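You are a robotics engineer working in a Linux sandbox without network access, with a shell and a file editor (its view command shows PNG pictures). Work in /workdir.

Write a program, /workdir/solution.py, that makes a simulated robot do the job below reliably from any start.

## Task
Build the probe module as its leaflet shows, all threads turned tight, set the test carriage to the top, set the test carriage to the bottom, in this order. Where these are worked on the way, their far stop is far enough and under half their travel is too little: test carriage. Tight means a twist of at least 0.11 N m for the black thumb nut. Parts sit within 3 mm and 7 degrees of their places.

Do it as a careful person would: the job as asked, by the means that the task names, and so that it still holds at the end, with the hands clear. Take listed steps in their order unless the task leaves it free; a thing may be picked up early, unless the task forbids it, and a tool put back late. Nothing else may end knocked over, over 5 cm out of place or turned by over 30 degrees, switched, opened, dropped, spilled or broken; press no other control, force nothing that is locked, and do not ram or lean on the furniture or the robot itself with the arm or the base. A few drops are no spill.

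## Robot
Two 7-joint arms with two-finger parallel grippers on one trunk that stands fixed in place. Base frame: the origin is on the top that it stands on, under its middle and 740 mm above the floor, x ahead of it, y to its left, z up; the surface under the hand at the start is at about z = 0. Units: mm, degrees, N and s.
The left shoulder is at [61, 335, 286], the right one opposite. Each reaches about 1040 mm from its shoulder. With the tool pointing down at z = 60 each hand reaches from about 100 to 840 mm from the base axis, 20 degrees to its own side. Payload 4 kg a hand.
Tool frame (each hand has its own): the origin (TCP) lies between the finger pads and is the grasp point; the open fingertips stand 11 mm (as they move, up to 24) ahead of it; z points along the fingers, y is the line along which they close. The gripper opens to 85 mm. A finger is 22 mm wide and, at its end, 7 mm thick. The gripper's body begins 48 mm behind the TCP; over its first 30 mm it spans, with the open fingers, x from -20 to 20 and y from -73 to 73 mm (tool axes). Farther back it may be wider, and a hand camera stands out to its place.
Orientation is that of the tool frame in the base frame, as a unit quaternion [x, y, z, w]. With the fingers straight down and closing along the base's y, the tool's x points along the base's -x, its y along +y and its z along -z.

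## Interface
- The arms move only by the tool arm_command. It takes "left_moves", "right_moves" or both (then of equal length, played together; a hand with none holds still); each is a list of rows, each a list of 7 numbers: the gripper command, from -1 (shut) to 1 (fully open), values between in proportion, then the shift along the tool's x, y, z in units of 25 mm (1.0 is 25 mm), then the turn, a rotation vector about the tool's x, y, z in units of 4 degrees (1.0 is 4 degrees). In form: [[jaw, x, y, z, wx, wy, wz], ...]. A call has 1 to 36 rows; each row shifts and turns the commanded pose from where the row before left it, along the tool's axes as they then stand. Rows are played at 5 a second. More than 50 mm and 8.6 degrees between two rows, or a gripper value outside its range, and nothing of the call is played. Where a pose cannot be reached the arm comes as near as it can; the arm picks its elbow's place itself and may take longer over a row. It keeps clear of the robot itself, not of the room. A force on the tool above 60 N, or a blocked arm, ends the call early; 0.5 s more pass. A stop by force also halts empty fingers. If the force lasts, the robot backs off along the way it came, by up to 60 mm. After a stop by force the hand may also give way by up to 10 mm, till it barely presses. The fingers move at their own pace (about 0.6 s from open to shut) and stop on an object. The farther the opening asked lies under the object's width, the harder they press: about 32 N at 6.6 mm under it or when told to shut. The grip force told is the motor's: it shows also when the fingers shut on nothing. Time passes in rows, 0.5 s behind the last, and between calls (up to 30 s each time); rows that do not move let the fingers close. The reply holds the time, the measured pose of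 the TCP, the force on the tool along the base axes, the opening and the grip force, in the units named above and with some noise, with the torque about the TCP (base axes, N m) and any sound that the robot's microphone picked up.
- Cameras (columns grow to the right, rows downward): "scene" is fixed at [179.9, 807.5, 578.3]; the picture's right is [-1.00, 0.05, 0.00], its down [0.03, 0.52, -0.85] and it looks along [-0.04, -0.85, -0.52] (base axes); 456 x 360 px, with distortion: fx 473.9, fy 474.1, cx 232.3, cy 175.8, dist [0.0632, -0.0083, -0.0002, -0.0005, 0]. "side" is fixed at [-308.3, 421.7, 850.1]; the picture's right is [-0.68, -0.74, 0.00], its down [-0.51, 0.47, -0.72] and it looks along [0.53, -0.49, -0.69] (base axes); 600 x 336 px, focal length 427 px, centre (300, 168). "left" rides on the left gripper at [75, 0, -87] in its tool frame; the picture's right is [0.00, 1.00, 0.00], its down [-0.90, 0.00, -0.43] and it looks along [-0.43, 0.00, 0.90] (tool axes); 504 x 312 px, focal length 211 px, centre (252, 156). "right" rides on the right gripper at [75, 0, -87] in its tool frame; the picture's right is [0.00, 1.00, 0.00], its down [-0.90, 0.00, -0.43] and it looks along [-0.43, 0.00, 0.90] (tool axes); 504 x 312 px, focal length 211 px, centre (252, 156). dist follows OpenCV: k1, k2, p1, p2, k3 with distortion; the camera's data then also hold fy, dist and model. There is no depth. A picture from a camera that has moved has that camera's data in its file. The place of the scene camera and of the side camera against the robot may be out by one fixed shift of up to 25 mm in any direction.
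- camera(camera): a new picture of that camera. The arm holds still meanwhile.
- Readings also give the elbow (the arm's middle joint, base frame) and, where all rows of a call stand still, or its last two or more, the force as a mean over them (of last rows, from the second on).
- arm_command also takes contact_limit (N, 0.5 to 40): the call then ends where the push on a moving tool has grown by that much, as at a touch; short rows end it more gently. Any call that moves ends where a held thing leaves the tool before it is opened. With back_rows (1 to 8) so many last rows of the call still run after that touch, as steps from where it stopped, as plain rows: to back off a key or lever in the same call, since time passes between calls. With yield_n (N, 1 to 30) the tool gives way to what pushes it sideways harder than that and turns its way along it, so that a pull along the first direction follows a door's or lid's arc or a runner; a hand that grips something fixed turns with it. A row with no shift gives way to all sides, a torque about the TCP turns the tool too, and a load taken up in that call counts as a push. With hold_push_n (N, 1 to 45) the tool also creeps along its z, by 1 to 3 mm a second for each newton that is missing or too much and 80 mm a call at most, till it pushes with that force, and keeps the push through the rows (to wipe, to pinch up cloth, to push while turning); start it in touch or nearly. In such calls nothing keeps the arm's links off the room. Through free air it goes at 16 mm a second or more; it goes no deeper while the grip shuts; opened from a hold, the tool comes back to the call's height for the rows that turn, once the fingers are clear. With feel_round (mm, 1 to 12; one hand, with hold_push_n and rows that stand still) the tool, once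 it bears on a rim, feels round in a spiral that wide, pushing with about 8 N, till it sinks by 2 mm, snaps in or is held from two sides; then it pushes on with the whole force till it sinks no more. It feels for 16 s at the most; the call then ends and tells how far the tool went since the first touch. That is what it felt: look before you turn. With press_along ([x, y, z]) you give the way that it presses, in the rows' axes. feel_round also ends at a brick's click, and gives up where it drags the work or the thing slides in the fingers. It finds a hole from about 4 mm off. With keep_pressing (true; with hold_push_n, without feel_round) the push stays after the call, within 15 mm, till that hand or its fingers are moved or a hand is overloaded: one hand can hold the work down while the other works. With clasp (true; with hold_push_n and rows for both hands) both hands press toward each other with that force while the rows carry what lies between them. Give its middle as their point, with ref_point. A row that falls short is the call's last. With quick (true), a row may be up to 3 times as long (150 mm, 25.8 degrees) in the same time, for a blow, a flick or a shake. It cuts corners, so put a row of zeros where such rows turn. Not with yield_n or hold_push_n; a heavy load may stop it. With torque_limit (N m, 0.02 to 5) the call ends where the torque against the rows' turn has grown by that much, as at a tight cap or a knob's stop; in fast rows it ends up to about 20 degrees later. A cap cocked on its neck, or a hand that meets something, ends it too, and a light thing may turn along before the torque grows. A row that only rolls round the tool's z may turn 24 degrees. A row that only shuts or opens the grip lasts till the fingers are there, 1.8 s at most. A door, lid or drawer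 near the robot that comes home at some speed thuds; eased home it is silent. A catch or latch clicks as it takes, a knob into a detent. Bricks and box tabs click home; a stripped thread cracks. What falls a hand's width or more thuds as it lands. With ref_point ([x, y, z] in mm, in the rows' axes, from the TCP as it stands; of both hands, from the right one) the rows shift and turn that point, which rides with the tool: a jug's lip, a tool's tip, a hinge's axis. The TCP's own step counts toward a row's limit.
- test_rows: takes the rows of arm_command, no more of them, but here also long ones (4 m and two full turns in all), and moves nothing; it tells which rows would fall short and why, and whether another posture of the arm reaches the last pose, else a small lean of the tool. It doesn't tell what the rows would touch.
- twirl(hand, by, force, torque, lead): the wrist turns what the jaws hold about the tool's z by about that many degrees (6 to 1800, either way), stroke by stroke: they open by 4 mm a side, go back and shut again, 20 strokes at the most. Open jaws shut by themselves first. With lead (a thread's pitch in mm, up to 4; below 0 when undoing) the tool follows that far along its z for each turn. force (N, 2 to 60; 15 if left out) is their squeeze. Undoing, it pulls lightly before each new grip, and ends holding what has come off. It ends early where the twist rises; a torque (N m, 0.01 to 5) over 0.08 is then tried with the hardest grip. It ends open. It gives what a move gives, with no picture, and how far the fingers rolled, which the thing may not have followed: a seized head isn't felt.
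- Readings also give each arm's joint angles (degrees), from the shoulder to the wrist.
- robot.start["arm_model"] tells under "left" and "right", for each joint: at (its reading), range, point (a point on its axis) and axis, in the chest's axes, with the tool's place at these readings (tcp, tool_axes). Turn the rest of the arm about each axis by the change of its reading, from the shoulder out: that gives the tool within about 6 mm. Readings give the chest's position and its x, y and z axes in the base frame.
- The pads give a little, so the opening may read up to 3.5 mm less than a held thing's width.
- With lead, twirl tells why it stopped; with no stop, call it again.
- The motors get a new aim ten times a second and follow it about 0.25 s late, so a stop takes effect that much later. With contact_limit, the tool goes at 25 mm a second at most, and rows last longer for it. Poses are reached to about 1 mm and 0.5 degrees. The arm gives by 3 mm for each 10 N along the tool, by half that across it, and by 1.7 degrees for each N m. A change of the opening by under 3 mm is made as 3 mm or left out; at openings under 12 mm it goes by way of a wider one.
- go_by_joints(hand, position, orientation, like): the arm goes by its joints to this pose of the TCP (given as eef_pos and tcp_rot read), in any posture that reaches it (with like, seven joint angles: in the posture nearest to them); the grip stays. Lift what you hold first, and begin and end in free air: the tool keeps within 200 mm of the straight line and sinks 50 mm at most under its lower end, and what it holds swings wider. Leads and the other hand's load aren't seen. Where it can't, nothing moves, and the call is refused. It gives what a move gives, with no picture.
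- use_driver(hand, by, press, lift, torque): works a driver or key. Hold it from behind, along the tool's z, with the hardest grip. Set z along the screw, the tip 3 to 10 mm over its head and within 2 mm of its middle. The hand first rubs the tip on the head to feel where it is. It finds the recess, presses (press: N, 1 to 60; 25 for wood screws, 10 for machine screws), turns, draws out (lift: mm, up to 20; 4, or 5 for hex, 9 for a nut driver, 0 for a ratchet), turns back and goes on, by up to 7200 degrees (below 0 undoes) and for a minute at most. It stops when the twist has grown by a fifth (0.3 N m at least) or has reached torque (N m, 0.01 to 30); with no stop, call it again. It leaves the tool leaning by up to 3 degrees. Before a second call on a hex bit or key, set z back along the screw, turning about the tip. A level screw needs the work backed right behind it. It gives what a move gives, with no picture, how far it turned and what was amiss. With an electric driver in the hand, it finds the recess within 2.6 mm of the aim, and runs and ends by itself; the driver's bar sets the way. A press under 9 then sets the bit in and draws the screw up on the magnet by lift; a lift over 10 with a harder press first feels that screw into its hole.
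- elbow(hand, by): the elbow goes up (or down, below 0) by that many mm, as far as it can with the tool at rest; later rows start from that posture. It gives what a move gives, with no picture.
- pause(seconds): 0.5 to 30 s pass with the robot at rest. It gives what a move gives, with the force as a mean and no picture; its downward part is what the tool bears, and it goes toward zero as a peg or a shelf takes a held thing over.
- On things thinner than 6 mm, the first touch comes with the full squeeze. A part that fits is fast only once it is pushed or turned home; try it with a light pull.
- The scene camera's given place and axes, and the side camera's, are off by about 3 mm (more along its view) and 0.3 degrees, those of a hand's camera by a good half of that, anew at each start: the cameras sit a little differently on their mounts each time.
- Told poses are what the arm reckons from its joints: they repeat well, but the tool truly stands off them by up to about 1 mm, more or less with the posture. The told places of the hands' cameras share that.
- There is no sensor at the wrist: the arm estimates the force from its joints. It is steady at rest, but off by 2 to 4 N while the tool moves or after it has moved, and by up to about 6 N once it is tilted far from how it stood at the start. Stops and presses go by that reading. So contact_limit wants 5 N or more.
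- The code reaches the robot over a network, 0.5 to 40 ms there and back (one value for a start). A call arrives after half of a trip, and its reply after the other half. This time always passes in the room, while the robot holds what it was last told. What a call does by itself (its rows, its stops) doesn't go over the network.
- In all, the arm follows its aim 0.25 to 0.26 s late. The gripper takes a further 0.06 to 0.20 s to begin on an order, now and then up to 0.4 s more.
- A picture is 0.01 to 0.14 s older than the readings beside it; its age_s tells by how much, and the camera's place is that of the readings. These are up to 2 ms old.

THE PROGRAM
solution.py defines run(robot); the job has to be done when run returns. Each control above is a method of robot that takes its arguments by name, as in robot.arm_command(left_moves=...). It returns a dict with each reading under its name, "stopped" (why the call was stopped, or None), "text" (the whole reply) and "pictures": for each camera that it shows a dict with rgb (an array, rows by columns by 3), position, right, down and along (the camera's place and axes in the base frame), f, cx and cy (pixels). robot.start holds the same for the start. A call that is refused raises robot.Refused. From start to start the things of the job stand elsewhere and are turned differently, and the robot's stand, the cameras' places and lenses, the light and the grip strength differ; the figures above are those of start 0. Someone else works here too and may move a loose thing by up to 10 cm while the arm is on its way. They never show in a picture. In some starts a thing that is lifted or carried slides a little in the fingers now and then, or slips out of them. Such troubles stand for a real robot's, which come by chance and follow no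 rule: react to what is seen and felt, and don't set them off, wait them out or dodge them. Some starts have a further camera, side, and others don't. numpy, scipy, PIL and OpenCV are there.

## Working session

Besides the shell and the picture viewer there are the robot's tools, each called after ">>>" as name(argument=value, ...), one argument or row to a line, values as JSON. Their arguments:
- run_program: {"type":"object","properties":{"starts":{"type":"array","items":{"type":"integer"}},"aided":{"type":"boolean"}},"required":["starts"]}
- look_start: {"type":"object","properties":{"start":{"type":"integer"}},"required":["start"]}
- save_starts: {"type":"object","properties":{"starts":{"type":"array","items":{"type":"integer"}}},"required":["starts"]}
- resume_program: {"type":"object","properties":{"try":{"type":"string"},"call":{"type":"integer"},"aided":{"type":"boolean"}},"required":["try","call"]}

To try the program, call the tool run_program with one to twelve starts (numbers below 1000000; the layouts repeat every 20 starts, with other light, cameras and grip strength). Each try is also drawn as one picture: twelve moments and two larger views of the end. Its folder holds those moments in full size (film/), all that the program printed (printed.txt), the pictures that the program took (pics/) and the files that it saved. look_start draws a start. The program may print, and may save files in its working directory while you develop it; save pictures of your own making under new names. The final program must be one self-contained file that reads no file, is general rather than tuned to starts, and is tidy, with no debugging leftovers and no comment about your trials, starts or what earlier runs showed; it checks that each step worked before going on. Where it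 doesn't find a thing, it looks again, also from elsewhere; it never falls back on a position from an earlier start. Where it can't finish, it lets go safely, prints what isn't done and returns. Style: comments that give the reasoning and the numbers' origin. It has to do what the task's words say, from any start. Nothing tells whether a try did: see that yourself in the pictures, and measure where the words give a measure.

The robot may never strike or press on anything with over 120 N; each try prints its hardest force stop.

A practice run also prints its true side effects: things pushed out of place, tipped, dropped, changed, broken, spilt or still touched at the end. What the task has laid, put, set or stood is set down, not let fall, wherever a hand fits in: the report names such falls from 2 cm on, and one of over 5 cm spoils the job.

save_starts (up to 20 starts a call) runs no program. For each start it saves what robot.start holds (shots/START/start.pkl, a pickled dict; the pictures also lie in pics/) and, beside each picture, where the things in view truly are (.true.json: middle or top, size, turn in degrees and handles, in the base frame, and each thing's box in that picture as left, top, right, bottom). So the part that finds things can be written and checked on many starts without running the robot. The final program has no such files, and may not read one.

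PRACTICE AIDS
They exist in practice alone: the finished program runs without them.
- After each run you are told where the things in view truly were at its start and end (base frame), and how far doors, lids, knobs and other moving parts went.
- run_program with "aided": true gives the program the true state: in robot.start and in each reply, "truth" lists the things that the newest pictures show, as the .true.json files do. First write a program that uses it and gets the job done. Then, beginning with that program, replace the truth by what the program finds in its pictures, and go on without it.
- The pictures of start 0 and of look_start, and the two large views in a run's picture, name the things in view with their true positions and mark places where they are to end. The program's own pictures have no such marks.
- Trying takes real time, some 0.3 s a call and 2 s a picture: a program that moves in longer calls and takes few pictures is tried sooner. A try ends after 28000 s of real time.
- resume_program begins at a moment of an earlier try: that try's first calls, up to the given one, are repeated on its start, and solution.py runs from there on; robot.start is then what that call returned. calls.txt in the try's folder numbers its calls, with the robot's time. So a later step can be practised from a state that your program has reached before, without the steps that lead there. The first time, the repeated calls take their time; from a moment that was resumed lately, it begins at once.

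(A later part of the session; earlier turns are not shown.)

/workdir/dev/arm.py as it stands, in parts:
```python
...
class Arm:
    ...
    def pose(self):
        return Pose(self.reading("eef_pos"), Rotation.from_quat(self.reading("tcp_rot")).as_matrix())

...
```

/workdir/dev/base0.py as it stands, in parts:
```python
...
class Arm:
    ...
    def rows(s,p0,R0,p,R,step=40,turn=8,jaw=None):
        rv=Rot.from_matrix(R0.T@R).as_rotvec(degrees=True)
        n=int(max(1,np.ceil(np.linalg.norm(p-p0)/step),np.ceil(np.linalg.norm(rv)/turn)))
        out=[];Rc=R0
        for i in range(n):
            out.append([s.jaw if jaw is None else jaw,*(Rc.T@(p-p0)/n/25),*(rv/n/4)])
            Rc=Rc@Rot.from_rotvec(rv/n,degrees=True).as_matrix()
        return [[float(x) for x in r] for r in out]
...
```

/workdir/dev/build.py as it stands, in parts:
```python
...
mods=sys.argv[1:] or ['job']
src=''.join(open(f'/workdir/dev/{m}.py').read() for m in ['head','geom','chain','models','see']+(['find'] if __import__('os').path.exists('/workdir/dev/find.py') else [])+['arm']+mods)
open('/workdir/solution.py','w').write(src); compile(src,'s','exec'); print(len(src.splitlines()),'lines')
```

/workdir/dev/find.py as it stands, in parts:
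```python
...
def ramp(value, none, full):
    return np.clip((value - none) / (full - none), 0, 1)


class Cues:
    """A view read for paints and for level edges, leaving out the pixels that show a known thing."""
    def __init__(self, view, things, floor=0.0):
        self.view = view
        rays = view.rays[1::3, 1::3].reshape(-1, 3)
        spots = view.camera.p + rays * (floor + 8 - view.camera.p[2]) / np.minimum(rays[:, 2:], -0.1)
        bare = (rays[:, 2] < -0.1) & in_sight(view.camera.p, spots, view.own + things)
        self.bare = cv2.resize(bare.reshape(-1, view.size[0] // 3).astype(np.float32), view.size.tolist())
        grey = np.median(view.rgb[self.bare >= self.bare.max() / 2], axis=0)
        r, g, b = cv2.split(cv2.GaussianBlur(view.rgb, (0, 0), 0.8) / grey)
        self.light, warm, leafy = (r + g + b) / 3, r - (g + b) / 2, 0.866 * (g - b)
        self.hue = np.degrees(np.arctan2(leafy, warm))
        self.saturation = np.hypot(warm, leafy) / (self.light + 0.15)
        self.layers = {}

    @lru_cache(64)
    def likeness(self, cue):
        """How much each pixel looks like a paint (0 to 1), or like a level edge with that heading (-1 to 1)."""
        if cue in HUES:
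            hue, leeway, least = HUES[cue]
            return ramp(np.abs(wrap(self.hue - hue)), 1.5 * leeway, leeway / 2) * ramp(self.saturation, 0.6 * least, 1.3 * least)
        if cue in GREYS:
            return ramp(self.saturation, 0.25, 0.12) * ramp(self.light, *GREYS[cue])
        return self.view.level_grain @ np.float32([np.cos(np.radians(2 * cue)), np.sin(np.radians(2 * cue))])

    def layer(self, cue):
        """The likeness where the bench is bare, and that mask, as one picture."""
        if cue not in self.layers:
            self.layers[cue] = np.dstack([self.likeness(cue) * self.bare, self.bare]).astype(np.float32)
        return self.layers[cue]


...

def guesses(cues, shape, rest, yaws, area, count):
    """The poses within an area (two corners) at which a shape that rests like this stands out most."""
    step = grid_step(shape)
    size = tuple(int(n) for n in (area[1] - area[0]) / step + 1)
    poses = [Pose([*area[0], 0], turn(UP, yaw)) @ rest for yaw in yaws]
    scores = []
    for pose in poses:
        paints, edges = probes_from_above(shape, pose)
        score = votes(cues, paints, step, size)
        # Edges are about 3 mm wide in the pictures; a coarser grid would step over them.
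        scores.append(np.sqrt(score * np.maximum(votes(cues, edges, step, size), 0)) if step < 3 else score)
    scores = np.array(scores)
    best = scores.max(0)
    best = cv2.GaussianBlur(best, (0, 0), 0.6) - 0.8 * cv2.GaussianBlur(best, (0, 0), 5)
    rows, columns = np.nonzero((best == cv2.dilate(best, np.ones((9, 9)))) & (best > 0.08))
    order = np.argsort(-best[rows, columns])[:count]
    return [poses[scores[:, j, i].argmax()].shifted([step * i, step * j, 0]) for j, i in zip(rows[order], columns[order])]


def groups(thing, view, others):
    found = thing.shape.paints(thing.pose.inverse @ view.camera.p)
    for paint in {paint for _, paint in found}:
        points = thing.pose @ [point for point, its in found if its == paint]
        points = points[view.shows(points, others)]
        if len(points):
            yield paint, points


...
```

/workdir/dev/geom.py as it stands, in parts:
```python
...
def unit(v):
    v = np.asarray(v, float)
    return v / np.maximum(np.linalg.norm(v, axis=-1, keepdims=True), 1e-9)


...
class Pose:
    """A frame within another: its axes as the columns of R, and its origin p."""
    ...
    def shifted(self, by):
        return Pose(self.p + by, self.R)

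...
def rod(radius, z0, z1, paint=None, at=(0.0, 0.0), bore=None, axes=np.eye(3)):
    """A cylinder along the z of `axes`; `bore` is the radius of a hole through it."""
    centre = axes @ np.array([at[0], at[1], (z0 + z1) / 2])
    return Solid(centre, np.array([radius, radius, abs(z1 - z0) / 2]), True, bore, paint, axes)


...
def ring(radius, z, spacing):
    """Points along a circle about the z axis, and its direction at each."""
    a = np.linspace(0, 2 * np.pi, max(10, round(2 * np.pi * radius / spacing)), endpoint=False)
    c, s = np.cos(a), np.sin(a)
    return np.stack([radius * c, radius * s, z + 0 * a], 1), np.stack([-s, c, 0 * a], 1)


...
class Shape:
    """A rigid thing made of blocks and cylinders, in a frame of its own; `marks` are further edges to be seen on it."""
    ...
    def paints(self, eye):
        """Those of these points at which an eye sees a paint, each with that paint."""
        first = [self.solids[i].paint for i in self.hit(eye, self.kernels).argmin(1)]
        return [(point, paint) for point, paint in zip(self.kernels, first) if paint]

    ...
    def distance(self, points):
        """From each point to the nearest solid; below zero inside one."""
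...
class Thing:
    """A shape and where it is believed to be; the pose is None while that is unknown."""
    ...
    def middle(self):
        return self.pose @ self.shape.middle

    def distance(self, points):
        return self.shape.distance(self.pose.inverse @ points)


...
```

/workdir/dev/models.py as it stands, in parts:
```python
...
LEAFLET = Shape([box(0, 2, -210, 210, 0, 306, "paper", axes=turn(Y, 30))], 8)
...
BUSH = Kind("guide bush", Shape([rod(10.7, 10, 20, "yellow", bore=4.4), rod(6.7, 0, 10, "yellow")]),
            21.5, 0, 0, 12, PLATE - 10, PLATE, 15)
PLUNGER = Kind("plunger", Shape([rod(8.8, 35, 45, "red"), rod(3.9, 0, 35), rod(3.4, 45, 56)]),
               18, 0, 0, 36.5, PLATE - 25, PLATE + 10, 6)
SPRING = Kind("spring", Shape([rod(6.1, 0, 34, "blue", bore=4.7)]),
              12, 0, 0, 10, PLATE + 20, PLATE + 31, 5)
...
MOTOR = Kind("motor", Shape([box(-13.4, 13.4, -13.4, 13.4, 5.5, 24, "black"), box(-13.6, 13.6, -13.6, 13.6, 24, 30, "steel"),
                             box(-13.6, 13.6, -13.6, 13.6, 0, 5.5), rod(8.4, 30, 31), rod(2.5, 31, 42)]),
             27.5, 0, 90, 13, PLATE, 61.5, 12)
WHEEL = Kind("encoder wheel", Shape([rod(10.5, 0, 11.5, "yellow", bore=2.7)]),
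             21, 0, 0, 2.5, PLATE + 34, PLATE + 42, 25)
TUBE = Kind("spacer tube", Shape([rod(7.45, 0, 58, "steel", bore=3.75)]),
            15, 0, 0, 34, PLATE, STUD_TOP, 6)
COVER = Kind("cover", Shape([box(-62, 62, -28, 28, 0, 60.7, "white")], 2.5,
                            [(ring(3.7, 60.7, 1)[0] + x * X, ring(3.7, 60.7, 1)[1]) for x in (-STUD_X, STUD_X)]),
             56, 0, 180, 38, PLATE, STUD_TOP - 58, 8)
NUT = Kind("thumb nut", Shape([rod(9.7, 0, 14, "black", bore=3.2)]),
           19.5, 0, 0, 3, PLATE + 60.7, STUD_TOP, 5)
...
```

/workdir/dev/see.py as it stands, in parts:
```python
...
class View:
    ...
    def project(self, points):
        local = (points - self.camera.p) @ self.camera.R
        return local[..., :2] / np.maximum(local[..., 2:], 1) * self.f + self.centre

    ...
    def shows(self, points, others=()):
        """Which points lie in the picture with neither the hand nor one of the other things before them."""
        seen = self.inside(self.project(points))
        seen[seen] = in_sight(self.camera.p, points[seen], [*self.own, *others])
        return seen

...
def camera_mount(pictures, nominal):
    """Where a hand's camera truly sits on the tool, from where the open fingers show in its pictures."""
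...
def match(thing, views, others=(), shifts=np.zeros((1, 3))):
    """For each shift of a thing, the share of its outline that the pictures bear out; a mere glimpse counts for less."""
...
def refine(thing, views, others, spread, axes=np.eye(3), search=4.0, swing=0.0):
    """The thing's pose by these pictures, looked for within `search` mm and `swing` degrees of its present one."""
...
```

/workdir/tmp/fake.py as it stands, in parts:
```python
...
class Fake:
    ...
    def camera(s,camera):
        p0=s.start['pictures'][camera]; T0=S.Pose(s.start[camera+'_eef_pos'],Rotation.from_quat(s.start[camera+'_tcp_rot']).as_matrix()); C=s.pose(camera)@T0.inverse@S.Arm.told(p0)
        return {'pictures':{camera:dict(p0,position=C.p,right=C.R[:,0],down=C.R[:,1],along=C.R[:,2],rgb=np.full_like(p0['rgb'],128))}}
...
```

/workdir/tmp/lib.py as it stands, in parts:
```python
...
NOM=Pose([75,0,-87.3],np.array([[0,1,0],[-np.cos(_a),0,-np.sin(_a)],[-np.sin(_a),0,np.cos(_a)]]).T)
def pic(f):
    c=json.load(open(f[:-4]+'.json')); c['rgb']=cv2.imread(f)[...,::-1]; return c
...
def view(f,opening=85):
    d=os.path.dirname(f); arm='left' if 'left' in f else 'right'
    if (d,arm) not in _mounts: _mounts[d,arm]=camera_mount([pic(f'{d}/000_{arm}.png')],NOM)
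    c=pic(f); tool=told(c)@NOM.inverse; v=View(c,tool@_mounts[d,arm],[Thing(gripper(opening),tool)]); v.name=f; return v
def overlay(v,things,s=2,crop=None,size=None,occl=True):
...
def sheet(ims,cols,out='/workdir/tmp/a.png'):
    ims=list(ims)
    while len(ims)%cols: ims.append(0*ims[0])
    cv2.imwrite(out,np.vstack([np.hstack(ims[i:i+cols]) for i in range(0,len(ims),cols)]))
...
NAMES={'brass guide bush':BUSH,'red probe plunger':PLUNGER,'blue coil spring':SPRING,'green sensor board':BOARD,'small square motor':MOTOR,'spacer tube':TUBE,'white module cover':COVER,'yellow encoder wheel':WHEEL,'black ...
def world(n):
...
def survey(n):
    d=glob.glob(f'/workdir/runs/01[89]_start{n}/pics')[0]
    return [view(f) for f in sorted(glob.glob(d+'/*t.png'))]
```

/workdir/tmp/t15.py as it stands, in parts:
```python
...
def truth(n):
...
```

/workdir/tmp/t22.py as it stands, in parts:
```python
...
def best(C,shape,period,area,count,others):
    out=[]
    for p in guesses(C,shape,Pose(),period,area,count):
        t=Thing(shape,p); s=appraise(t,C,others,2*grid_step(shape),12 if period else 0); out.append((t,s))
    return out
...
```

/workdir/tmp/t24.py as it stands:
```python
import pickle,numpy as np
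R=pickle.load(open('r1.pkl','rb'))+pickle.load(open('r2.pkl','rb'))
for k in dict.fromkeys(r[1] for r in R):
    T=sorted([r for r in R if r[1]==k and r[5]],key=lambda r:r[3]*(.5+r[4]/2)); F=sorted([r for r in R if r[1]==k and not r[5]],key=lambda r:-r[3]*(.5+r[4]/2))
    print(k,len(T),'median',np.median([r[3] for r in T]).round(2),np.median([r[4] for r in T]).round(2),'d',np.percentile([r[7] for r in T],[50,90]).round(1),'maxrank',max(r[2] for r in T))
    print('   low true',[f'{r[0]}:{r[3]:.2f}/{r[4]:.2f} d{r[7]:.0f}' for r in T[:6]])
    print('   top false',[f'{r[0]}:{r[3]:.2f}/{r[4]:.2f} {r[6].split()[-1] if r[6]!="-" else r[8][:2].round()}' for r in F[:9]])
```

```bash
cd /workdir/tmp; export OMP_NUM_THREADS=1 OPENBLAS_NUM_THREADS=1; cat > t25.py <<'E'
from lib import *
W=world(0); ims=[]
F=sorted(glob.glob('/workdir/runs/008_start0/pics/*t.png'))+sorted(glob.glob('/workdir/runs/013_start0/pics/*t.png'))
V=[view(f,35) for f in F]
for k in (BUSH,WHEEL,MOTOR,TUBE,NUT,SPRING,PLUNGER):
    q=[p for p in W['parts'] if p.kind is k][-1 if k is NUT else 0]
    c=[(np.linalg.norm(v.camera.p-q.middle),i) for i,v in enumerate(V) if v.shows(q.middle[None])[0] and match(q,[v])[0]>.25]
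    c=sorted(c)[:2]
    for d,i in c:
        v=V[i]; ims.append(overlay(v,[],crop=q,size=300)); cv2.putText(ims[-1],f'{d:.0f}',(3,15),0,.5,(0,255,0))
sheet(ims,5)
E
python t25.py; python - <<'E'
import pickle,numpy as np
R=pickle.load(open('/workdir/tmp/r1.pkl','rb'))+pickle.load(open('/workdir/tmp/r2.pkl','rb'))
for n in range(20):
    g=lambda k,name:max([r[3] for r in R if r[0]==n and r[1]==k and name in r[6]],default=0)
    print(n,'on bush: %.2f %.2f   on wheel: %.2f %.2f   motor %.2f'%(g('guide bush','bush'),g('encoder wheel','bush'),g('guide bush','wheel'),g('encoder wheel','wheel'),g('motor','small sq')))
E
```

```text
0 on bush: 0.77 0.62   on wheel: 0.50 0.72   motor 0.53
1 on bush: 0.77 0.78   on wheel: 0.40 0.70   motor 0.00
2 on bush: 0.74 0.72   on wheel: 0.40 0.66   motor 0.00
3 on bush: 0.70 0.61   on wheel: 0.47 0.69   motor 0.48
4 on bush: 0.76 0.64   on wheel: 0.57 0.75   motor 0.48
5 on bush: 0.73 0.49   on wheel: 0.33 0.46   motor 0.48
6 on bush: 0.77 0.65   on wheel: 0.61 0.68   motor 0.51
7 on bush: 0.82 0.59   on wheel: 0.59 0.73   motor 0.00
8 on bush: 0.74 0.59   on wheel: 0.39 0.68   motor 0.43
9 on bush: 0.76 0.63   on wheel: 0.44 0.73   motor 0.50
10 on bush: 0.76 0.65   on wheel: 0.66 0.81   motor 0.48
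11 on bush: 0.77 0.66   on wheel: 0.33 0.70   motor 0.47
12 on bush: 0.69 0.72   on wheel: 0.36 0.70   motor 0.44
13 on bush: 0.78 0.57   on wheel: 0.52 0.69   motor 0.49
14 on bush: 0.75 0.74   on wheel: 0.41 0.64   motor 0.46
15 on bush: 0.75 0.59   on wheel: 0.55 0.73   motor 0.00
16 on bush: 0.57 0.48   on wheel: 0.46 0.71   motor 0.47
17 on bush: 0.69 0.55   on wheel: 0.00 0.14   motor 0.47
18 on bush: 0.74 0.60   on wheel: 0.50 0.69   motor 0.50
19 on bush: 0.55 0.53   on wheel: 0.47 0.66   motor 0.40Traceback (most recent call last):
  File "/workdir/tmp/t25.py", line 4, in <module>
    V=[view(f,35) for f in F]
       ~~~~^^^^^^
  File "/workdir/tmp/lib.py", line 13, in view
    if (d,arm) not in _mounts: _mounts[d,arm]=camera_mount([pic(f'{d}/000_{arm}.png')],NOM)
                                                            ~~~^^^^^^^^^^^^^^^^^^^^^^
  File "/workdir/tmp/lib.py", line 8, in pic
    c=json.load(open(f[:-4]+'.json')); c['rgb']=cv2.imread(f)[...,::-1]; return c
                ~~~~^^^^^^^^^^^^^^^^
FileNotFoundError: [Errno 2] No such file or directory: '/workdir/runs/013_start0/pics/000_left.json'
```

View /workdir/tmp/a.png

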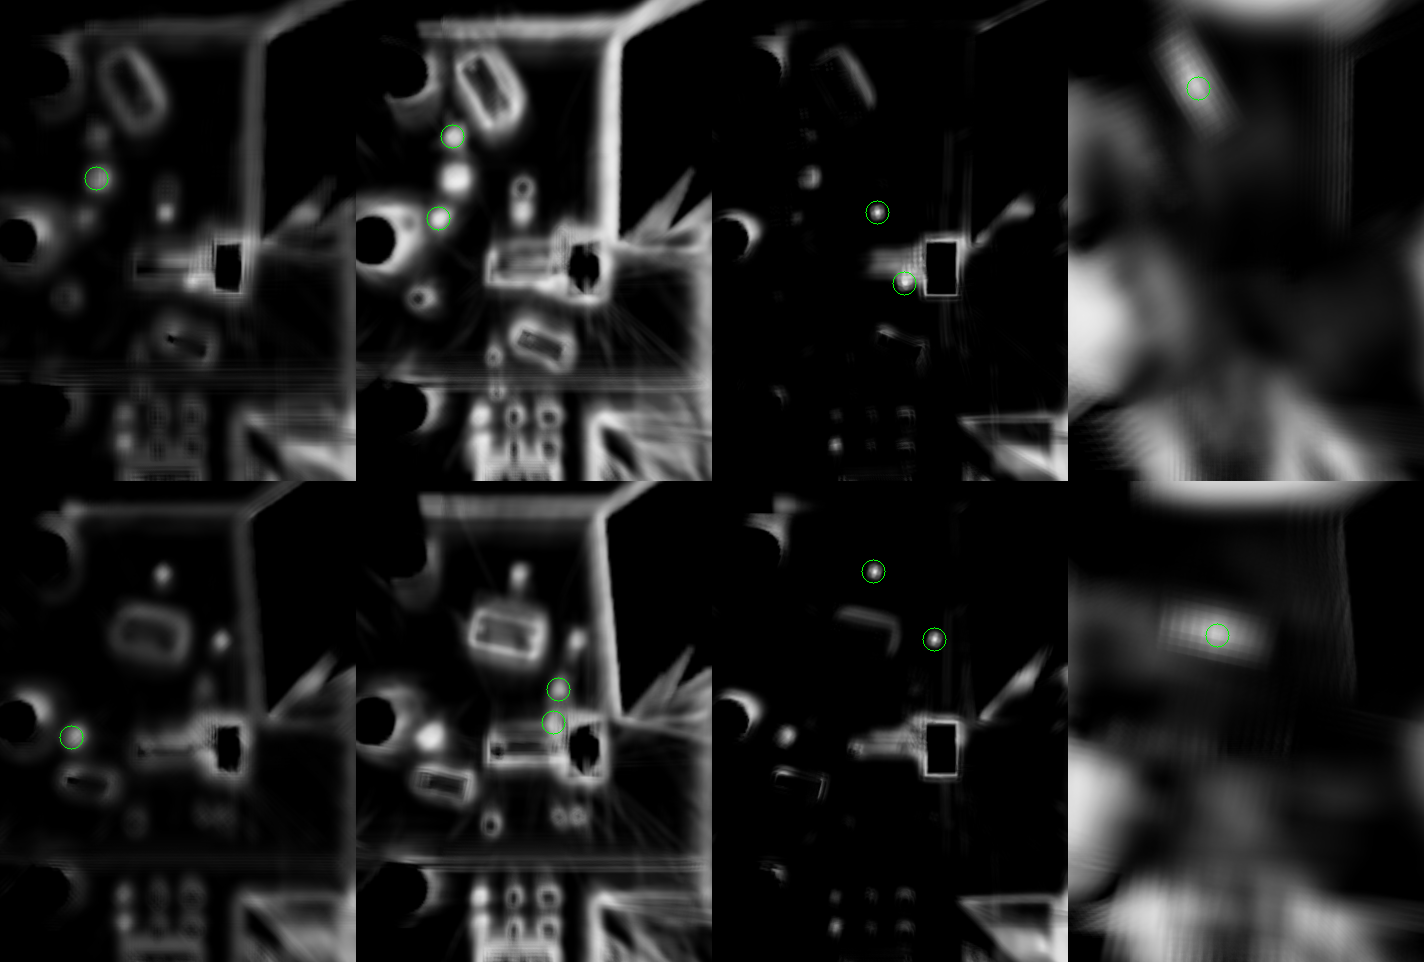

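```bash
cd /workdir/tmp; export OMP_NUM_THREADS=1 OPENBLAS_NUM_THREADS=1; python - <<'E'
s=open('lib.py').read()
s=s.replace("camera_mount([pic(f'{d}/000_{arm}.png')],NOM)","camera_mount([pic(f'{d}/000_{arm}.png' if os.path.exists(f'{d}/000_{arm}.png') else '/workdir/shots/%s/pics/000_%s.png'%(d.split('start')[-1].split('/')[0],arm))],NOM)")
open('lib.py','w').write(s)
E
python t25.py
```

```text
(no output)
```

View /workdir/tmp/a.png

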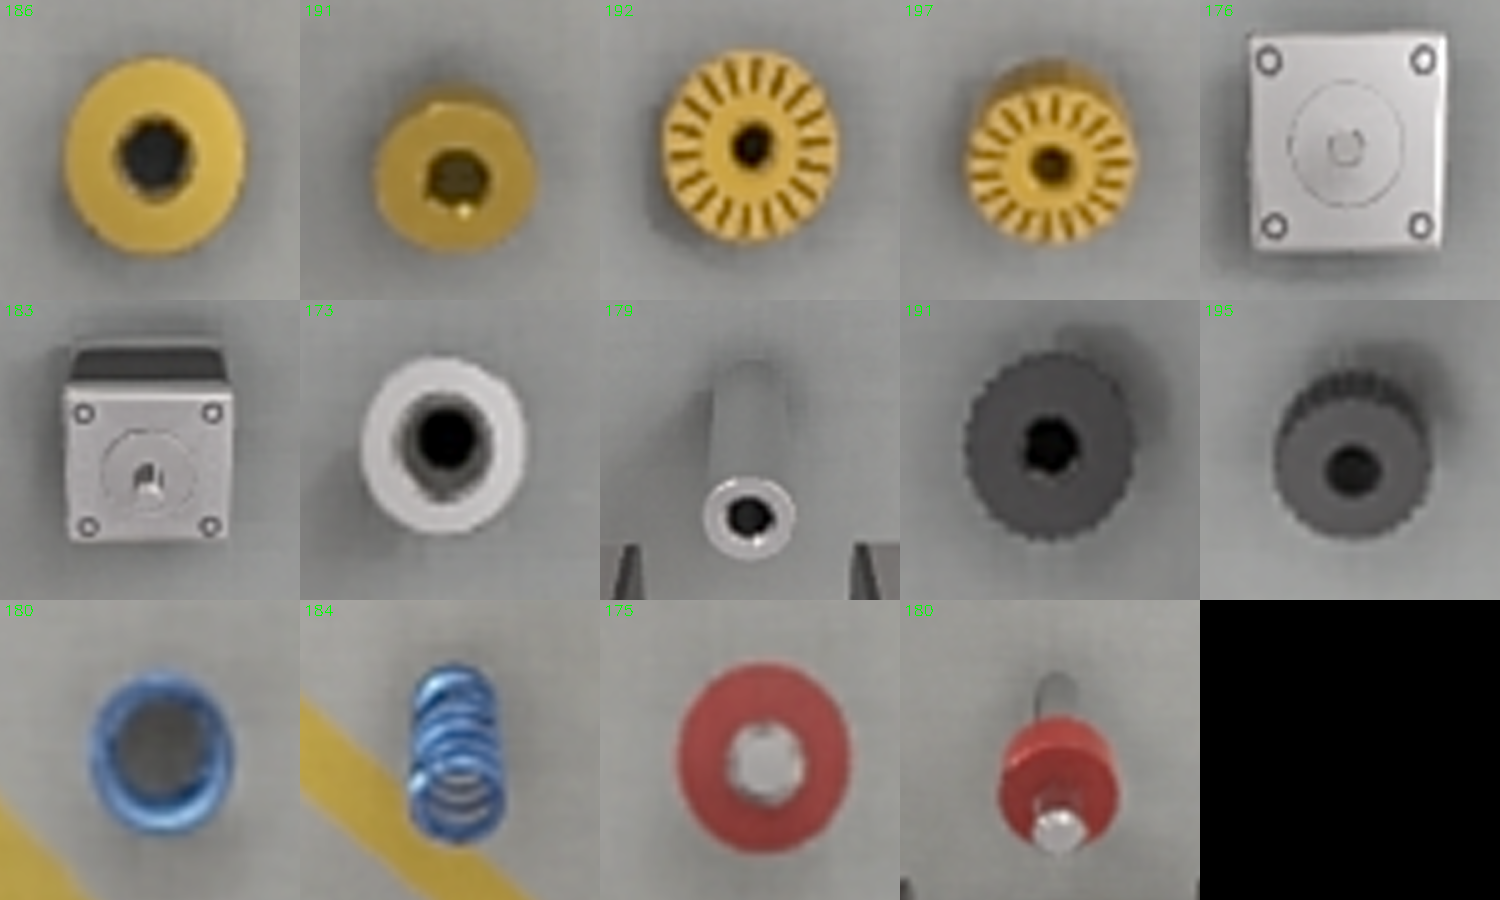

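```bash
cd /workdir; python - <<'E'
s=open('dev/models.py').read()
s=s.replace('rod(8.4, 30, 31), rod(2.5, 31, 42)','rod(2.5, 30, 42)')
s=s.replace('''Shape([rod(10.5, 0, 11.5, "yellow", bore=2.7)]),''','''Shape([rod(10.5, 0, 11.5, "yellow", bore=2.7)], marks=[(ring(8, 11.5, 2)[0], unit(ring(8, 0, 2)[0]))]),''')
open('dev/models.py','w').write(s)
s=open('dev/find.py').read()
a=s.index('def groups(')
s=s[:a]+'''def paint_share(thing, cues, others):
    """How far the thing has its own paints, where they show."""
    likeness = []
    for picture in cues:
        found = thing.shape.paints(thing.pose.inverse @ picture.view.camera.p)
        points = thing.pose @ np.reshape([point for point, _ in found], (-1, 3))
        for (_, paint), pixel, shown in zip(found, picture.view.project(points), picture.view.shows(points, others)):
            if shown:
                likeness.append(picture.likeness(paint)[round(pixel[1]), round(pixel[0])])
    return np.mean(likeness) if likeness else 0.0


def exposure(thing, view, others):
    """The share of a thing that a view shows."""
    return view.shows(thing.pose @ thing.shape.skin, others).mean()


def appraise(thing, cues, others, search, swing):
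    """Fits a thing to the six pictures that show it best, and scores (up to 1) how well edges and paints bear it out."""
    shown = np.array([exposure(thing, picture.view, others) for picture in cues])
    worth = shown / [np.linalg.norm(picture.view.camera.p - thing.middle) for picture in cues]
    cues = [cues[i] for i in np.argsort(-worth)[:6] if shown[i]]
    views = [picture.view for picture in cues]
    tipping = 0.01 if thing.pose.tilt < 1 else 4
    spread = [4, 4, 0.7, tipping, tipping, 5 if swing else 0.01]
    thing.pose = refine(thing, views, others, spread, search=search, swing=swing)
    if search > 10:
        thing.pose = refine(thing, views, others, spread, search=search / 3, swing=swing / 3)
    return match(thing, views, others)[0] * (0.3 + 0.7 * paint_share(thing, cues, others)) * ramp(shown.max(), -0.2, 0.5)
'''
s=s.replace('''    @lru_cache(64)
    def likeness(self, cue):
''','''    def likeness(self, cue):
''')
s=s.replace('''        self.layers = {}
''','''        self.likeness, self.layer = lru_cache(None)(self.likeness), lru_cache(None)(self.layer)
''')
s=s.replace('''        if cue not in self.layers:
            self.layers[cue] = np.dstack([self.likeness(cue) * self.bare, self.bare]).astype(np.float32)
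        return self.layers[cue]
''','''        return np.dstack([self.likeness(cue) * self.bare, self.bare]).astype(np.float32)
''')
s=s.replace("def guesses(cues, shape, rest, yaws, area, count):","def guesses(cues, shape, rest, yaws, area, count, others):")
s=s.replace('''    order = np.argsort(-best[rows, columns])[:count]
    return [poses[scores[:, j, i].argmax()].shifted([step * i, step * j, 0]) for j, i in zip(rows[order], columns[order])]
''','''    order = np.argsort(-best[rows, columns])
    peaks = [poses[scores[:, j, i].argmax()].shifted([step * i, step * j, 0]) for j, i in zip(rows[order], columns[order])]
    return [pose for pose in peaks if all(other.distance(pose @ shape.middle) > 0 for other in others)][:count]
''')
open('dev/find.py','w').write(s)
E
cd tmp; export OMP_NUM_THREADS=1 OPENBLAS_NUM_THREADS=1; cat > t23.py <<'E'
from lib import *
cv2.setNumThreads(1)
AREA=np.array([[-30,-480],[680,480.]]); R=[]
for n in map(int,sys.argv[2:]):
    W=world(n); V=survey(n); K=[t for t in W['fixed'] if t.shape is not LEAFLET]; t0=time.time(); T=truth(n); o=[]
    for i in range(3):
        C=[Cues(v,K) for v in V]; L=[Thing(LEAFLET,p) for p in guesses(C,LEAFLET,Pose(),np.arange(-45,46.,15),np.array([[300,-500],[750,750.]]),3,K)]
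        sc=[appraise(t,C,K,30,12) for t in L]; t=L[np.argmax(sc)]; o.append((t.pose.p[:2].round().tolist(),round(t.pose.yaw),round(float(max(sc)),2)))
        if max(sc)<.35: break
        K=K+[t]
    print(n,W['leaflet'].p[:2].round(),round(W['leaflet'].yaw),o,round(time.time()-t0,1),flush=True)
    K=K+[p for p in W['parts'] if p.kind is COVER]; C=[Cues(v,K) for v in V]
    for k in (BUSH,PLUNGER,SPRING,MOTOR,WHEEL,TUBE,NUT):
        for r,p in enumerate(guesses(C,k.shape,Pose(),np.arange(0,k.period or 1,15.),AREA,12 if k is MOTOR else 6,K)):
            t=Thing(k.shape,p); m=appraise(t,C,K,5,12 if k.period else 0)
            d=[np.linalg.norm((t.middle-x['centre'])[:2]) for x in T]; i=int(np.argmin(d)); name=T[i]['name'] if d[i]<14 else '-'
            R.append((n,k.name,r,m,1,NAMES.get(name) is k,name,d[i],t.pose.p))
pickle.dump(R,open(sys.argv[1],'wb'))
E
python t23.py r1.pkl 0 1 2 3 4 5 6 7 8 9 > o1 & python t23.py r2.pkl 10 11 12 13 14 15 16 17 18 19 > o2; wait; cat o1 o2; sed -i 's#/{r\[4\]:.2f}##g' t24.py; python t24.py
```

```text
0 [ 488. -201.] 1 [([488.0, -201.0], 1, 0.83), ([458.0, 571.0], 0, 0.59), ([465.0, 573.0], -1, 0.08)] 3.9
1 [ 526. -203.] -2 [([528.0, -202.0], -3, 0.82), ([512.0, 572.0], 0, 0.49), ([527.0, -203.0], -3, 0.25)] 3.9
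2 [ 413. -253.] -6 [([412.0, -253.0], -6, 0.72), ([407.0, 520.0], 0, 0.61), ([407.0, 521.0], 0, 0.16)] 4.4
3 [ 530. -267.] 0 [([528.0, -266.0], 0, 0.79), ([506.0, 521.0], 0, 0.65), ([507.0, 530.0], 1, 0.07)] 3.8
4 [ 530. -217.] 0 [([528.0, -216.0], 0, 0.8), ([508.0, 572.0], -1, 0.55), ([532.0, -218.0], 0, 0.1)] 4.2
5 [ 475. -210.] -5 [([476.0, -210.0], -5, 0.74), ([457.0, 569.0], 0, 0.74), ([477.0, -210.0], -4, 0.16)] 4.5
6 [ 446. -230.] -10 [([457.0, 520.0], 0, 0.58), ([443.0, -229.0], -10, 0.58), ([459.0, 522.0], 0, 0.06)] 4.3
7 [ 502. -185.] -9 [([502.0, -183.0], -9, 0.81), ([509.0, 571.0], -1, 0.65), ([502.0, 569.0], 0, 0.44)] 4.5
8 [ 519. -230.] -6 [([519.0, -230.0], -6, 0.83), ([508.0, 520.0], 0, 0.76), ([520.0, -230.0], -6, 0.23)] 4.5
9 [ 505. -185.] -7 [([504.0, -186.0], -7, 0.68), ([508.0, 571.0], 0, 0.53), ([506.0, 571.0], 0, 0.45)] 4.1
10 [ 534. -221.] 0 [([534.0, -222.0], 0, 0.85), ([508.0, 571.0], 0, 0.59), ([507.0, 571.0], 0, 0.14)] 3.7
11 [ 449. -170.] -11 [([450.0, -172.0], -10, 0.68), ([457.0, 569.0], 0, 0.61), ([453.0, -162.0], -11, 0.1)] 4.0
12 [ 525. -154.] -5 [([525.0, -156.0], -5, 0.79), ([508.0, 571.0], 0, 0.62), ([660.0, 521.0], -47, 0.1)] 4.4
13 [ 459. -219.] -10 [([459.0, 520.0], 0, 0.71), ([459.0, -220.0], -10, 0.7), ([459.0, -224.0], -10, 0.18)] 4.2
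14 [ 537. -203.] 2 [([538.0, -202.0], 2, 0.73), ([519.0, 574.0], -4, 0.44), ([508.0, 573.0], 0, 0.46)] 4.0
guide bush 20 median 0.76 1.0 d [1.3 1.8] maxrank 1
   low true ['19:0.55 d3', '16:0.57 d0', '12:0.69 d1', '17:0.69 d1', '5:0.72 d0', '18:0.74 d2']
   top false ['10:0.66 wheel', '7:0.63 wheel', '6:0.60 wheel', '4:0.55 wheel', '0:0.53 wheel', '15:0.55 wheel', '13:0.52 wheel', '18:0.50 wheel', '8:0.48 wheel']
plunger 20 median 0.48 1.0 d [0.9 2.2] maxrank 4
   low true ['1:-0.00 d7', '17:0.31 d0', '3:0.41 d2', '12:0.47 d2', '16:0.47 d1', '15:0.46 d0']
   top false ['12:0.27 [334. 410.]', '4:0.24 [330. 410.]', '9:0.23 [333. 409.]', '13:0.19 [384. -50.]', '10:0.17 [335. 410.]', '6:0.15 [284. 362.]', '0:0.14 [283. 405.]', '16:0.15 [330. 406.]', '19:0.13 [435.  -6.]']
spring 21 median 0.59 1.0 d [1.4 2.2] maxrank 1
   low true ['13:0.45 d2', '16:0.48 d0', '13:0.46 d2', '19:0.49 d2', '2:0.51 d2', '18:0.57 d1']
   top false ['17:0.15 driver', '2:0.07 [181.  22.]', '16:0.13 [399. 417.]', '6:0.06 driver', '6:0.05 [349. 366.]', '8:0.04 [309.  25.]']
motor 19 median 0.5 1.0 d [1.  2.3] maxrank 3
   low true ['19:0.40 d1', '12:0.44 d2', '14:0.46 d1', '16:0.47 d1', '17:0.47 d1', '11:0.47 d1']
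   top false ['2:0.40 [ 405. -423.]', '0:0.37 [ 500. -113.]', '0:0.37 [ 504. -372.]', '4:0.37 [ 541. -387.]', '7:0.34 [ 518. -170.]', '0:0.33 [498. -51.]', '3:0.33 [ 541. -392.]', '2:0.33 [ 409. -390.]', '15:0.66 [ 325. -298.]']
encoder wheel 20 median 0.44 1.0 d [1.3 2.3] maxrank 4
   low true ['17:0.14 d10', '5:0.20 d2', '2:0.40 d2', '1:0.42 d1', '8:0.42 d1', '3:0.43 d2']
   top false ['12:0.72 bush', '14:0.74 bush', '11:0.66 bush', '10:0.65 bush', '18:0.60 bush', '15:0.59 bush', '13:0.57 bush', '17:0.55 bush', '19:0.53 bush']
spacer tube 40 median 0.51 1.0 d [1.4 2.7] maxrank 3
   low true ['17:0.33 d1', '12:0.37 d1', '5:0.37 d0', '14:0.38 d1', '14:0.38 d0', '16:0.39 d1']
   top false ['15:0.39 [262. 463.]', '19:0.75 [161.  77.]', '10:0.68 [ 186. -157.]', '2:0.33 [166. 472.]', '0:0.31 [238.  79.]', '3:0.29 [263. 306.]', '15:0.55 [ 318. -289.]', '13:0.54 [ 288. -204.]', '19:0.50 [268.  80.]']
thumb nut 40 median 0.71 1.0 d [1.3 2.3] maxrank 1
   low true ['12:0.42 d8', '12:0.60 d2', '5:0.63 d1', '17:0.67 d1', '14:0.71 d0', '19:0.67 d2']
   top false ['1:0.45 [529. 372.]', '1:0.41 [ 581. -435.]', '1:0.37 [267. 410.]', '7:0.35 [266. 409.]', '14:0.34 [505. 108.]', '11:0.34 [456.   2.]', '14:0.43 [264. 409.]', '12:0.33 [504.   1.]', '13:0.32 [455.  56.]']bash:  3905 Killed                     python t23.py r2.pkl 10 11 12 13 14 15 16 17 18 19 > o2
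```

```bash
cd /workdir; python - <<'E'
import pickle,numpy as np
s=pickle.load(open('shots/0/start.pkl','rb')); print(s['arm_model']['left']['range'],s['arm_model']['right']['range']); print(s.keys())
E
cat runs/015_start0/calls.txt | tail -22 | cut -c1-200; cat runs/013_start0/printed.txt | tail -32 | cut -c1-330; ls runs/015_start0 runs/016* runs/017*; tail -5 runs/017*/printed.txt | cut -c1-500
```

```text
[[-175.0, 175.0], [-126.0, 126.0], [-175.0, 175.0], [2.0, 145.0], [-175.0, 175.0], [-117.0, 117.0], [-175.0, 175.0]] [[-175.0, 175.0], [-126.0, 126.0], [-175.0, 175.0], [2.0, 145.0], [-175.0, 175.0], [-117.0, 117.0], [-175.0, 175.0]]
dict_keys(['stopped', 'text', 'time', 'left_eef_pos', 'left_tcp_rot', 'left_wrist_force', 'left_moment', 'left_gripper_width', 'left_gripper_force', 'left_joint angles', 'left_elbow', 'right_eef_pos', 'right_tcp_rot', 'right_wrist_force', 'right_moment', 'right_gripper_width', 'right_gripper_force', 'right_joint angles', 'right_elbow', 'chest position', 'chest axes', 'pictures', 'arm_model'])
256 330.3 s go_by_joints
257 331.0 s arm_command
258 331.0 s camera
259 332.1 s arm_command
260 332.1 s camera
261 333.3 s arm_command
262 333.3 s camera
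263 335.3 s arm_command
264 335.3 s camera
265 340.7 s arm_command
266 342.2 s arm_command
267 342.2 s camera
268 351.4 s twirl
269 351.4 s camera
270 373.6 s twirl
271 373.6 s camera
272 430.1 s twirl
273 430.1 s camera
274 486.9 s twirl
275 486.9 s camera
276 512.2 s twirl
277 512.2 s camera
[ 283.6] PLACE yaw 180 q [  68.   11.    0.  125.   45.   41. -101.] gap 13.6
[ 297.6]   in hand [-0.29 -0.13  0.  ] -0.0 0.95 [-0.19 -0.08  0.92] 0.4 0.96 w 56.1
[ 297.6]   in hand [-0.23 -0.11  0.  ] -0.0 0.96 [-0.04 -0.07  0.96] 0.5 0.96 w 56.1
[ 297.6]   stand single [ 0.66 -0.24  0.  ] 0.02 0.57
[ 297.6]   stand single [ 0.74 -0.14  0.  ] -0.01 0.6
[ 297.6]   stand both [ 0.72 -0.17  0.06] 0.01 0.62
[ 298.6] over [-0.21  0.47 81.74]
[ 305.0] insert stopped in row 29 (left hand): the force on the tool changed by as much as was asked; the commanded pose now lies on the row's line, as far along as the tool got [ 0.19 -0.53  1.64] [-2.1  0.6  2.1] .0], [0.0, 1.0, 0.0], [0.0, 0.0, 1.0]]
stopped in row 29 (left hand): the force on the tool changed by as much as was asked; the commanded pose now lies on the row's line, as far along as the tool got
[ 306.5] press None [ 0.19 -0.63  1.64] [-3.1  1.1  5.3] 56.1 
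[ 307.4] ease [ 0.19 -0.63  1.64] [-2.1 -0.5  0. ]
[ 308.5] open [ 0.69 -0.53  1.74] [-3.8  0.1 -0.3] 63.3
[ 310.7]   seated [ 1.48 -0.26  0.61] 0.96
[ 310.7] PICK thumb nut left yaw 180 tilt 0 q [ 47.  33. -27. 107.  21.  45. -85.] gap 3.9 cpu 0.1
[ 314.7] there [ 0.1  -0.1   0.24]
[ 316.2] settled [ 0.2  -0.1   0.24] 33.3
[ 317.3]   single [0.35 0.13 0.  ] -0.0 0.88
[ 317.3]   single [ 0.2  -0.14 -0.  ] -0.0 0.86
[ 317.3]   both [0.36 0.02 0.2 ] 0.86
[ 318.6] near [-0.26 -0.22 -0.26]
[ 320.3] down None [-0.26  0.18  0.04] [ 0.3 -0.2 -0.4]
[ 321.6] shut None 19.5 32.0 [-0.26  0.18  0.04] [ 0.4 -0.2 -0.5]
[ 324.2]   in hand [-1.47 -0.1   0.  ] 0.0 0.54 [-4.81  0.07  4.69] -0.1 0.57 w 19.5
[ 324.2] PLACE yaw -61 q [  72.   22.   36.  110.  -16.   53. -148.] gap 3.4
[ 332.1]   in hand [-1.08 -0.03  0.  ] 0.0 0.38 [-5.11 -0.01  5.17] 0.0 0.45 w 19.5
[ 332.1]   in hand [-0.8  -0.02  0.  ] 0.0 0.4 [ 0.48 -0.01 -1.35] 1.5 0.43 w 19.5
[ 332.1]   stand single [-0.81  0.21 -0.  ] 0.08 0.59
[ 332.1]   stand single [-0.28 -0.33 -0.  ] 0.21 0.63
[ 332.1]   stand both [-0.36 -0.23 -0.23] 0.22 0.6
[ 333.3] over [ 0.38  0.04 21.43]
[ 335.3] insert stopped in row 7 (left hand): the force on the tool changed by as much as was asked; the commanded pose now lies on the row's line, as far along as the tool got [-0.12  0.04 17.53] [-2.2  0.4 -0.2] 0.0], [0.0, 1.0, 0.0], [0.0, 0.0, 1.0]]
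stopped in row 7 (left hand): the force on the tool changed by as much as was asked; the commanded pose now lies on the row's line, as far along as the tool got
runs/015_start0:
calls.txt
film
film.png
pics
printed.txt
solution.py

runs/016_start0:
calls.txt
film
film.png
pics
printed.txt
solution.py

runs/017_start0:
calls.txt
film
film.png
pics
printed.txt
solution.py
[ 576.2] 0.2 [-49.4   0.1 140.3] 68.4 29.1 [([246.0, 55.0, 123.0], 53.0)] fingers rolled: 12.0 | strokes: 2 | stopped: the twist at the wrist rose to the torque asked for
[ 589.1] 0.25 [-49.8  -0.7 140.3] 65.8 30.3 [([246.0, 55.0, 123.0], 53.0)] fingers rolled: 2.0 | strokes: 2 | stopped: the twist at the wrist rose to the torque asked for
[ 601.8] 0.3 [-49.9  -0.6 140.4] 62.4 30.3 [([246.0, 55.0, 123.0], 52.0)] fingers rolled: 2.0 | strokes: 2 | stopped: the twist at the wrist rose to the torque asked for
[ 613.0] 0.4 [-49.5   0.  140.4] -70.0 29.7 [([246.0, 55.0, 123.0], 51.0)] fingers rolled: 150.0 | strokes: 2
[ 627.8] 0.6 [-49.   -0.7 140.4] -69.8 29.7 [([246.0, 55.0, 123.0], 51.0)] fingers rolled: 150.0 | strokes: 2
```

```bash
cd /workdir; cat runs/015_start0/printed.txt | cut -c1-260 | tail -12; echo; cat runs/016*/printed.txt | cut -c1-220 | tail -14; echo; head -7 runs/017*/printed.txt | cut -c1-220; tail -32 runs/015_start0/solution.py | cut -c1-220 | tail -14
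```

```text
[ 335.3] [-49.3  -0.8 159.5] -60.512874327058526 [  83.3   16.6   34.2  120.8  -12.9   46.1 -160.7]
[ 340.7] feel [-49.9   0.7 149. ] [ 0.2 -1.2 -0.1] left joints allow a turn about the tool's z of: [360.0, -50.0] | the left tool went since the first touch: [-0.8, 1.5, -10.2] | stopped in row 3 (left hand): it sank and bears again, or is held from two sides;
[ 342.2] press [-49.9   0.7 149. ] [-0.8 -0.1  5.4] left joints allow a turn about the tool's z of: [360.0, -50.0]
[ 351.4] twirl 200 [-49.4  -0.6 146.6] 99.5 14.1 29.7 [-0.9 -2.7  0.7] fingers rolled: 200.0 | strokes: 2
[ 373.6] twirl 360 [-49.   -1.  146.3] -80.3 152.2 29.1 [ 0.1 -1.8  0.1] fingers rolled: 360.0 | strokes: 3
[ 430.1] twirl 720 [-49.2   0.3 143.6] -80.8 152.2 29.1 [-0.7 -1.8  0.4] fingers rolled: 720.0 | strokes: 5
[ 486.9] twirl 720 [-49.2   0.  142.4] -80.5 151.9 29.1 [-1.6 -1.7 -2.2] fingers rolled: 720.0 | strokes: 5
[ 512.2] twirl 720 [-49.3  -0.1 141.4] -19.8 104.3 29.1 [ 0.  -0.7  0.4] fingers rolled: 172.0 | strokes: 3 | stopped: the twist at the wrist rose to the torque asked for

[ 532.9] t [-49.6  -0.5 141.8] 40.2 40.2 20.1 [-2.2 -1.3 -2.1] [ 0.07 -0.09  0.07] 
[ 533.8] t [-50.2  -0.5 141.6] 32.0 32.2 19.5 [-2.8 -2.3 -0.6] [ 0.15 -0.21 -0.16] 
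[ 534.7] t [-49.4   0.  141.9] 24.2 24.2 19.2 [-0.9  1.1 -1. ] [-0.23  0.09  0.02] 
[ 535.8] t [-49.2  -0.1 141.9] 16.4 16.2 19.5 [-2.9  0.5 -1.7] [-0.15 -0.51  0.16] 
[ 536.7] t [-49.3  -0.1 141.8] 8.5 8.2 20.1 [-1.8  0.8 -0.8] [-0.02 -0.25  0.14] 
[ 537.6] t [-49.4  -0.1 141.5] 0.2 0.2 20.1 [-1.9 -1.3 -1.2] [ 0.21 -0.15 -0.19] 
[ 538.5] t [-49.4  -0.1 141.9] -7.9 -7.8 19.5 [-2.4 -1.  -0.5] [ 0.13 -0.25 -0.04] 
[ 540.2] t [-49.1  -0.2 141.6] -15.6 -15.8 19.5 [-1.1 -0.9 -1. ] [ 0.03 -0.04 -0.07] 
[ 541.1] t [-49.   -0.3 141.5] -23.4 -23.8 19.2 [ 0.9 -1.2 -2.5] [ 0.15 -0.09  0.06] 
[ 542.0] t [-49.   -0.4 141.4] -31.7 -31.8 19.5 [-0.6 -0.5 -1.2] [-0.1  -0.09  0.18] 
[ 543.0] t [-48.9  -0.6 141.2] -39.9 -39.8 20.1 [ 1.6 -0.2 -2.7] [-0.03 -0.08  0.01] 
[ 543.9] t [-49.3   0.1 141.1] -47.6 -47.8 20.1 [-0.1  2.2 -1. ] [-0.15  0.34 -0.01] 
[ 545.5] t [-49.1   0.1 141.1] -55.9 -55.8 19.5 [-1.3 -0.8 -1.5] [-0.04 -0.08 -0.05] 
[ 546.5] t [-49.3   0.3 141.3] -63.8 -63.8 19.2 [-0.5  0.6 -4.1] [ 0.16  0.13 -0.13] 

[ 486.9] start [-49.1  -0.1 142.5] -80.5 29.1 [([246.0, 55.0, 125.0], -95.0)] taken
[ 505.9] 0.03 [-49.5  -0.5 142. ] 71.9 29.7 [([246.0, 55.0, 124.0], -133.0)] fingers rolled: 38.0 | strokes: 2 | stopped: the twist at the wrist rose to the torque asked for
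[ 522.4] 0.05 [-49.3   0.1 141.6] 19.9 29.7 [([246.0, 55.0, 124.0], 107.0)] fingers rolled: 114.0 | strokes: 3 | stopped: the twist at the wrist rose to the torque asked for
[ 535.7] 0.08 [-49.5   0.3 141.1] 73.4 29.7 [([246.0, 55.0, 123.0], 99.0)] fingers rolled: 2.0 | strokes: 2 | stopped: the twist at the wrist rose to the torque asked for
[ 547.9] 0.11 [-49.3   0.4 140.4] 71.0 29.1 [([246.0, 55.0, 123.0], 88.0)] fingers rolled: 2.0 | strokes: 2 | stopped: the twist at the wrist rose to the torque asked for
[ 562.8] 0.16 [-49.3   0.3 140.3] 51.3 29.1 [([246.0, 55.0, 123.0], 63.0)] fingers rolled: 30.0 | strokes: 2 | stopped: the twist at the wrist rose to the torque asked for
[ 576.2] 0.2 [-49.4   0.1 140.3] 68.4 29.1 [([246.0, 55.0, 123.0], 53.0)] fingers rolled: 12.0 | strokes: 2 | stopped: the twist at the wrist rose to the torque asked for
    j=setup(robot,8); L,R=j.arms; j.active=L; S=j.carriage.pose
    cover=[p for p in j.parts if p.kind is COVER][0]; cover.pose=Pose([166,-333,0],turn(UP,148+90.))
    arm=j.pick(cover,(0,-15,15,-30,30)); j.place(arm,0.)
    nut=max([p for p in j.parts if p.kind is NUT],key=lambda p:j.carriage.distance(p.middle)); arm=j.pick(nut); j.place(arm,-STUD_X); arm.look()
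def brief(j): 
    return ' | '.join(l for l in j.link.readings['text'].splitlines() if not l.startswith(('left_','right_','chest','time')))
def run(robot):
    j=setup(robot,9); L,R=j.arms; j.active=L; S=j.carriage.pose; L.asked=0
    j.log(L.pose.p-S.p,L.pose.yaw,L.joints)
    L.play([],rest=3,hold_push_n=9,feel_round=3); j.log('feel',L.pose.p-S.p,L.force,brief(j))
    L.play([],rest=5,hold_push_n=5); j.log('press',L.pose.p-S.p,L.force,brief(j)); L.look()
    for by in (200,360,720,720,720):
        st=j.link.call('twirl',hand='left',by=by,lead=1.0,torque=0.16); j.log('twirl',by,L.pose.p-S.p,round(L.pose.yaw,1),L.joints[6],L.opening,L.force,brief(j)); L.look()
        if st: break
```

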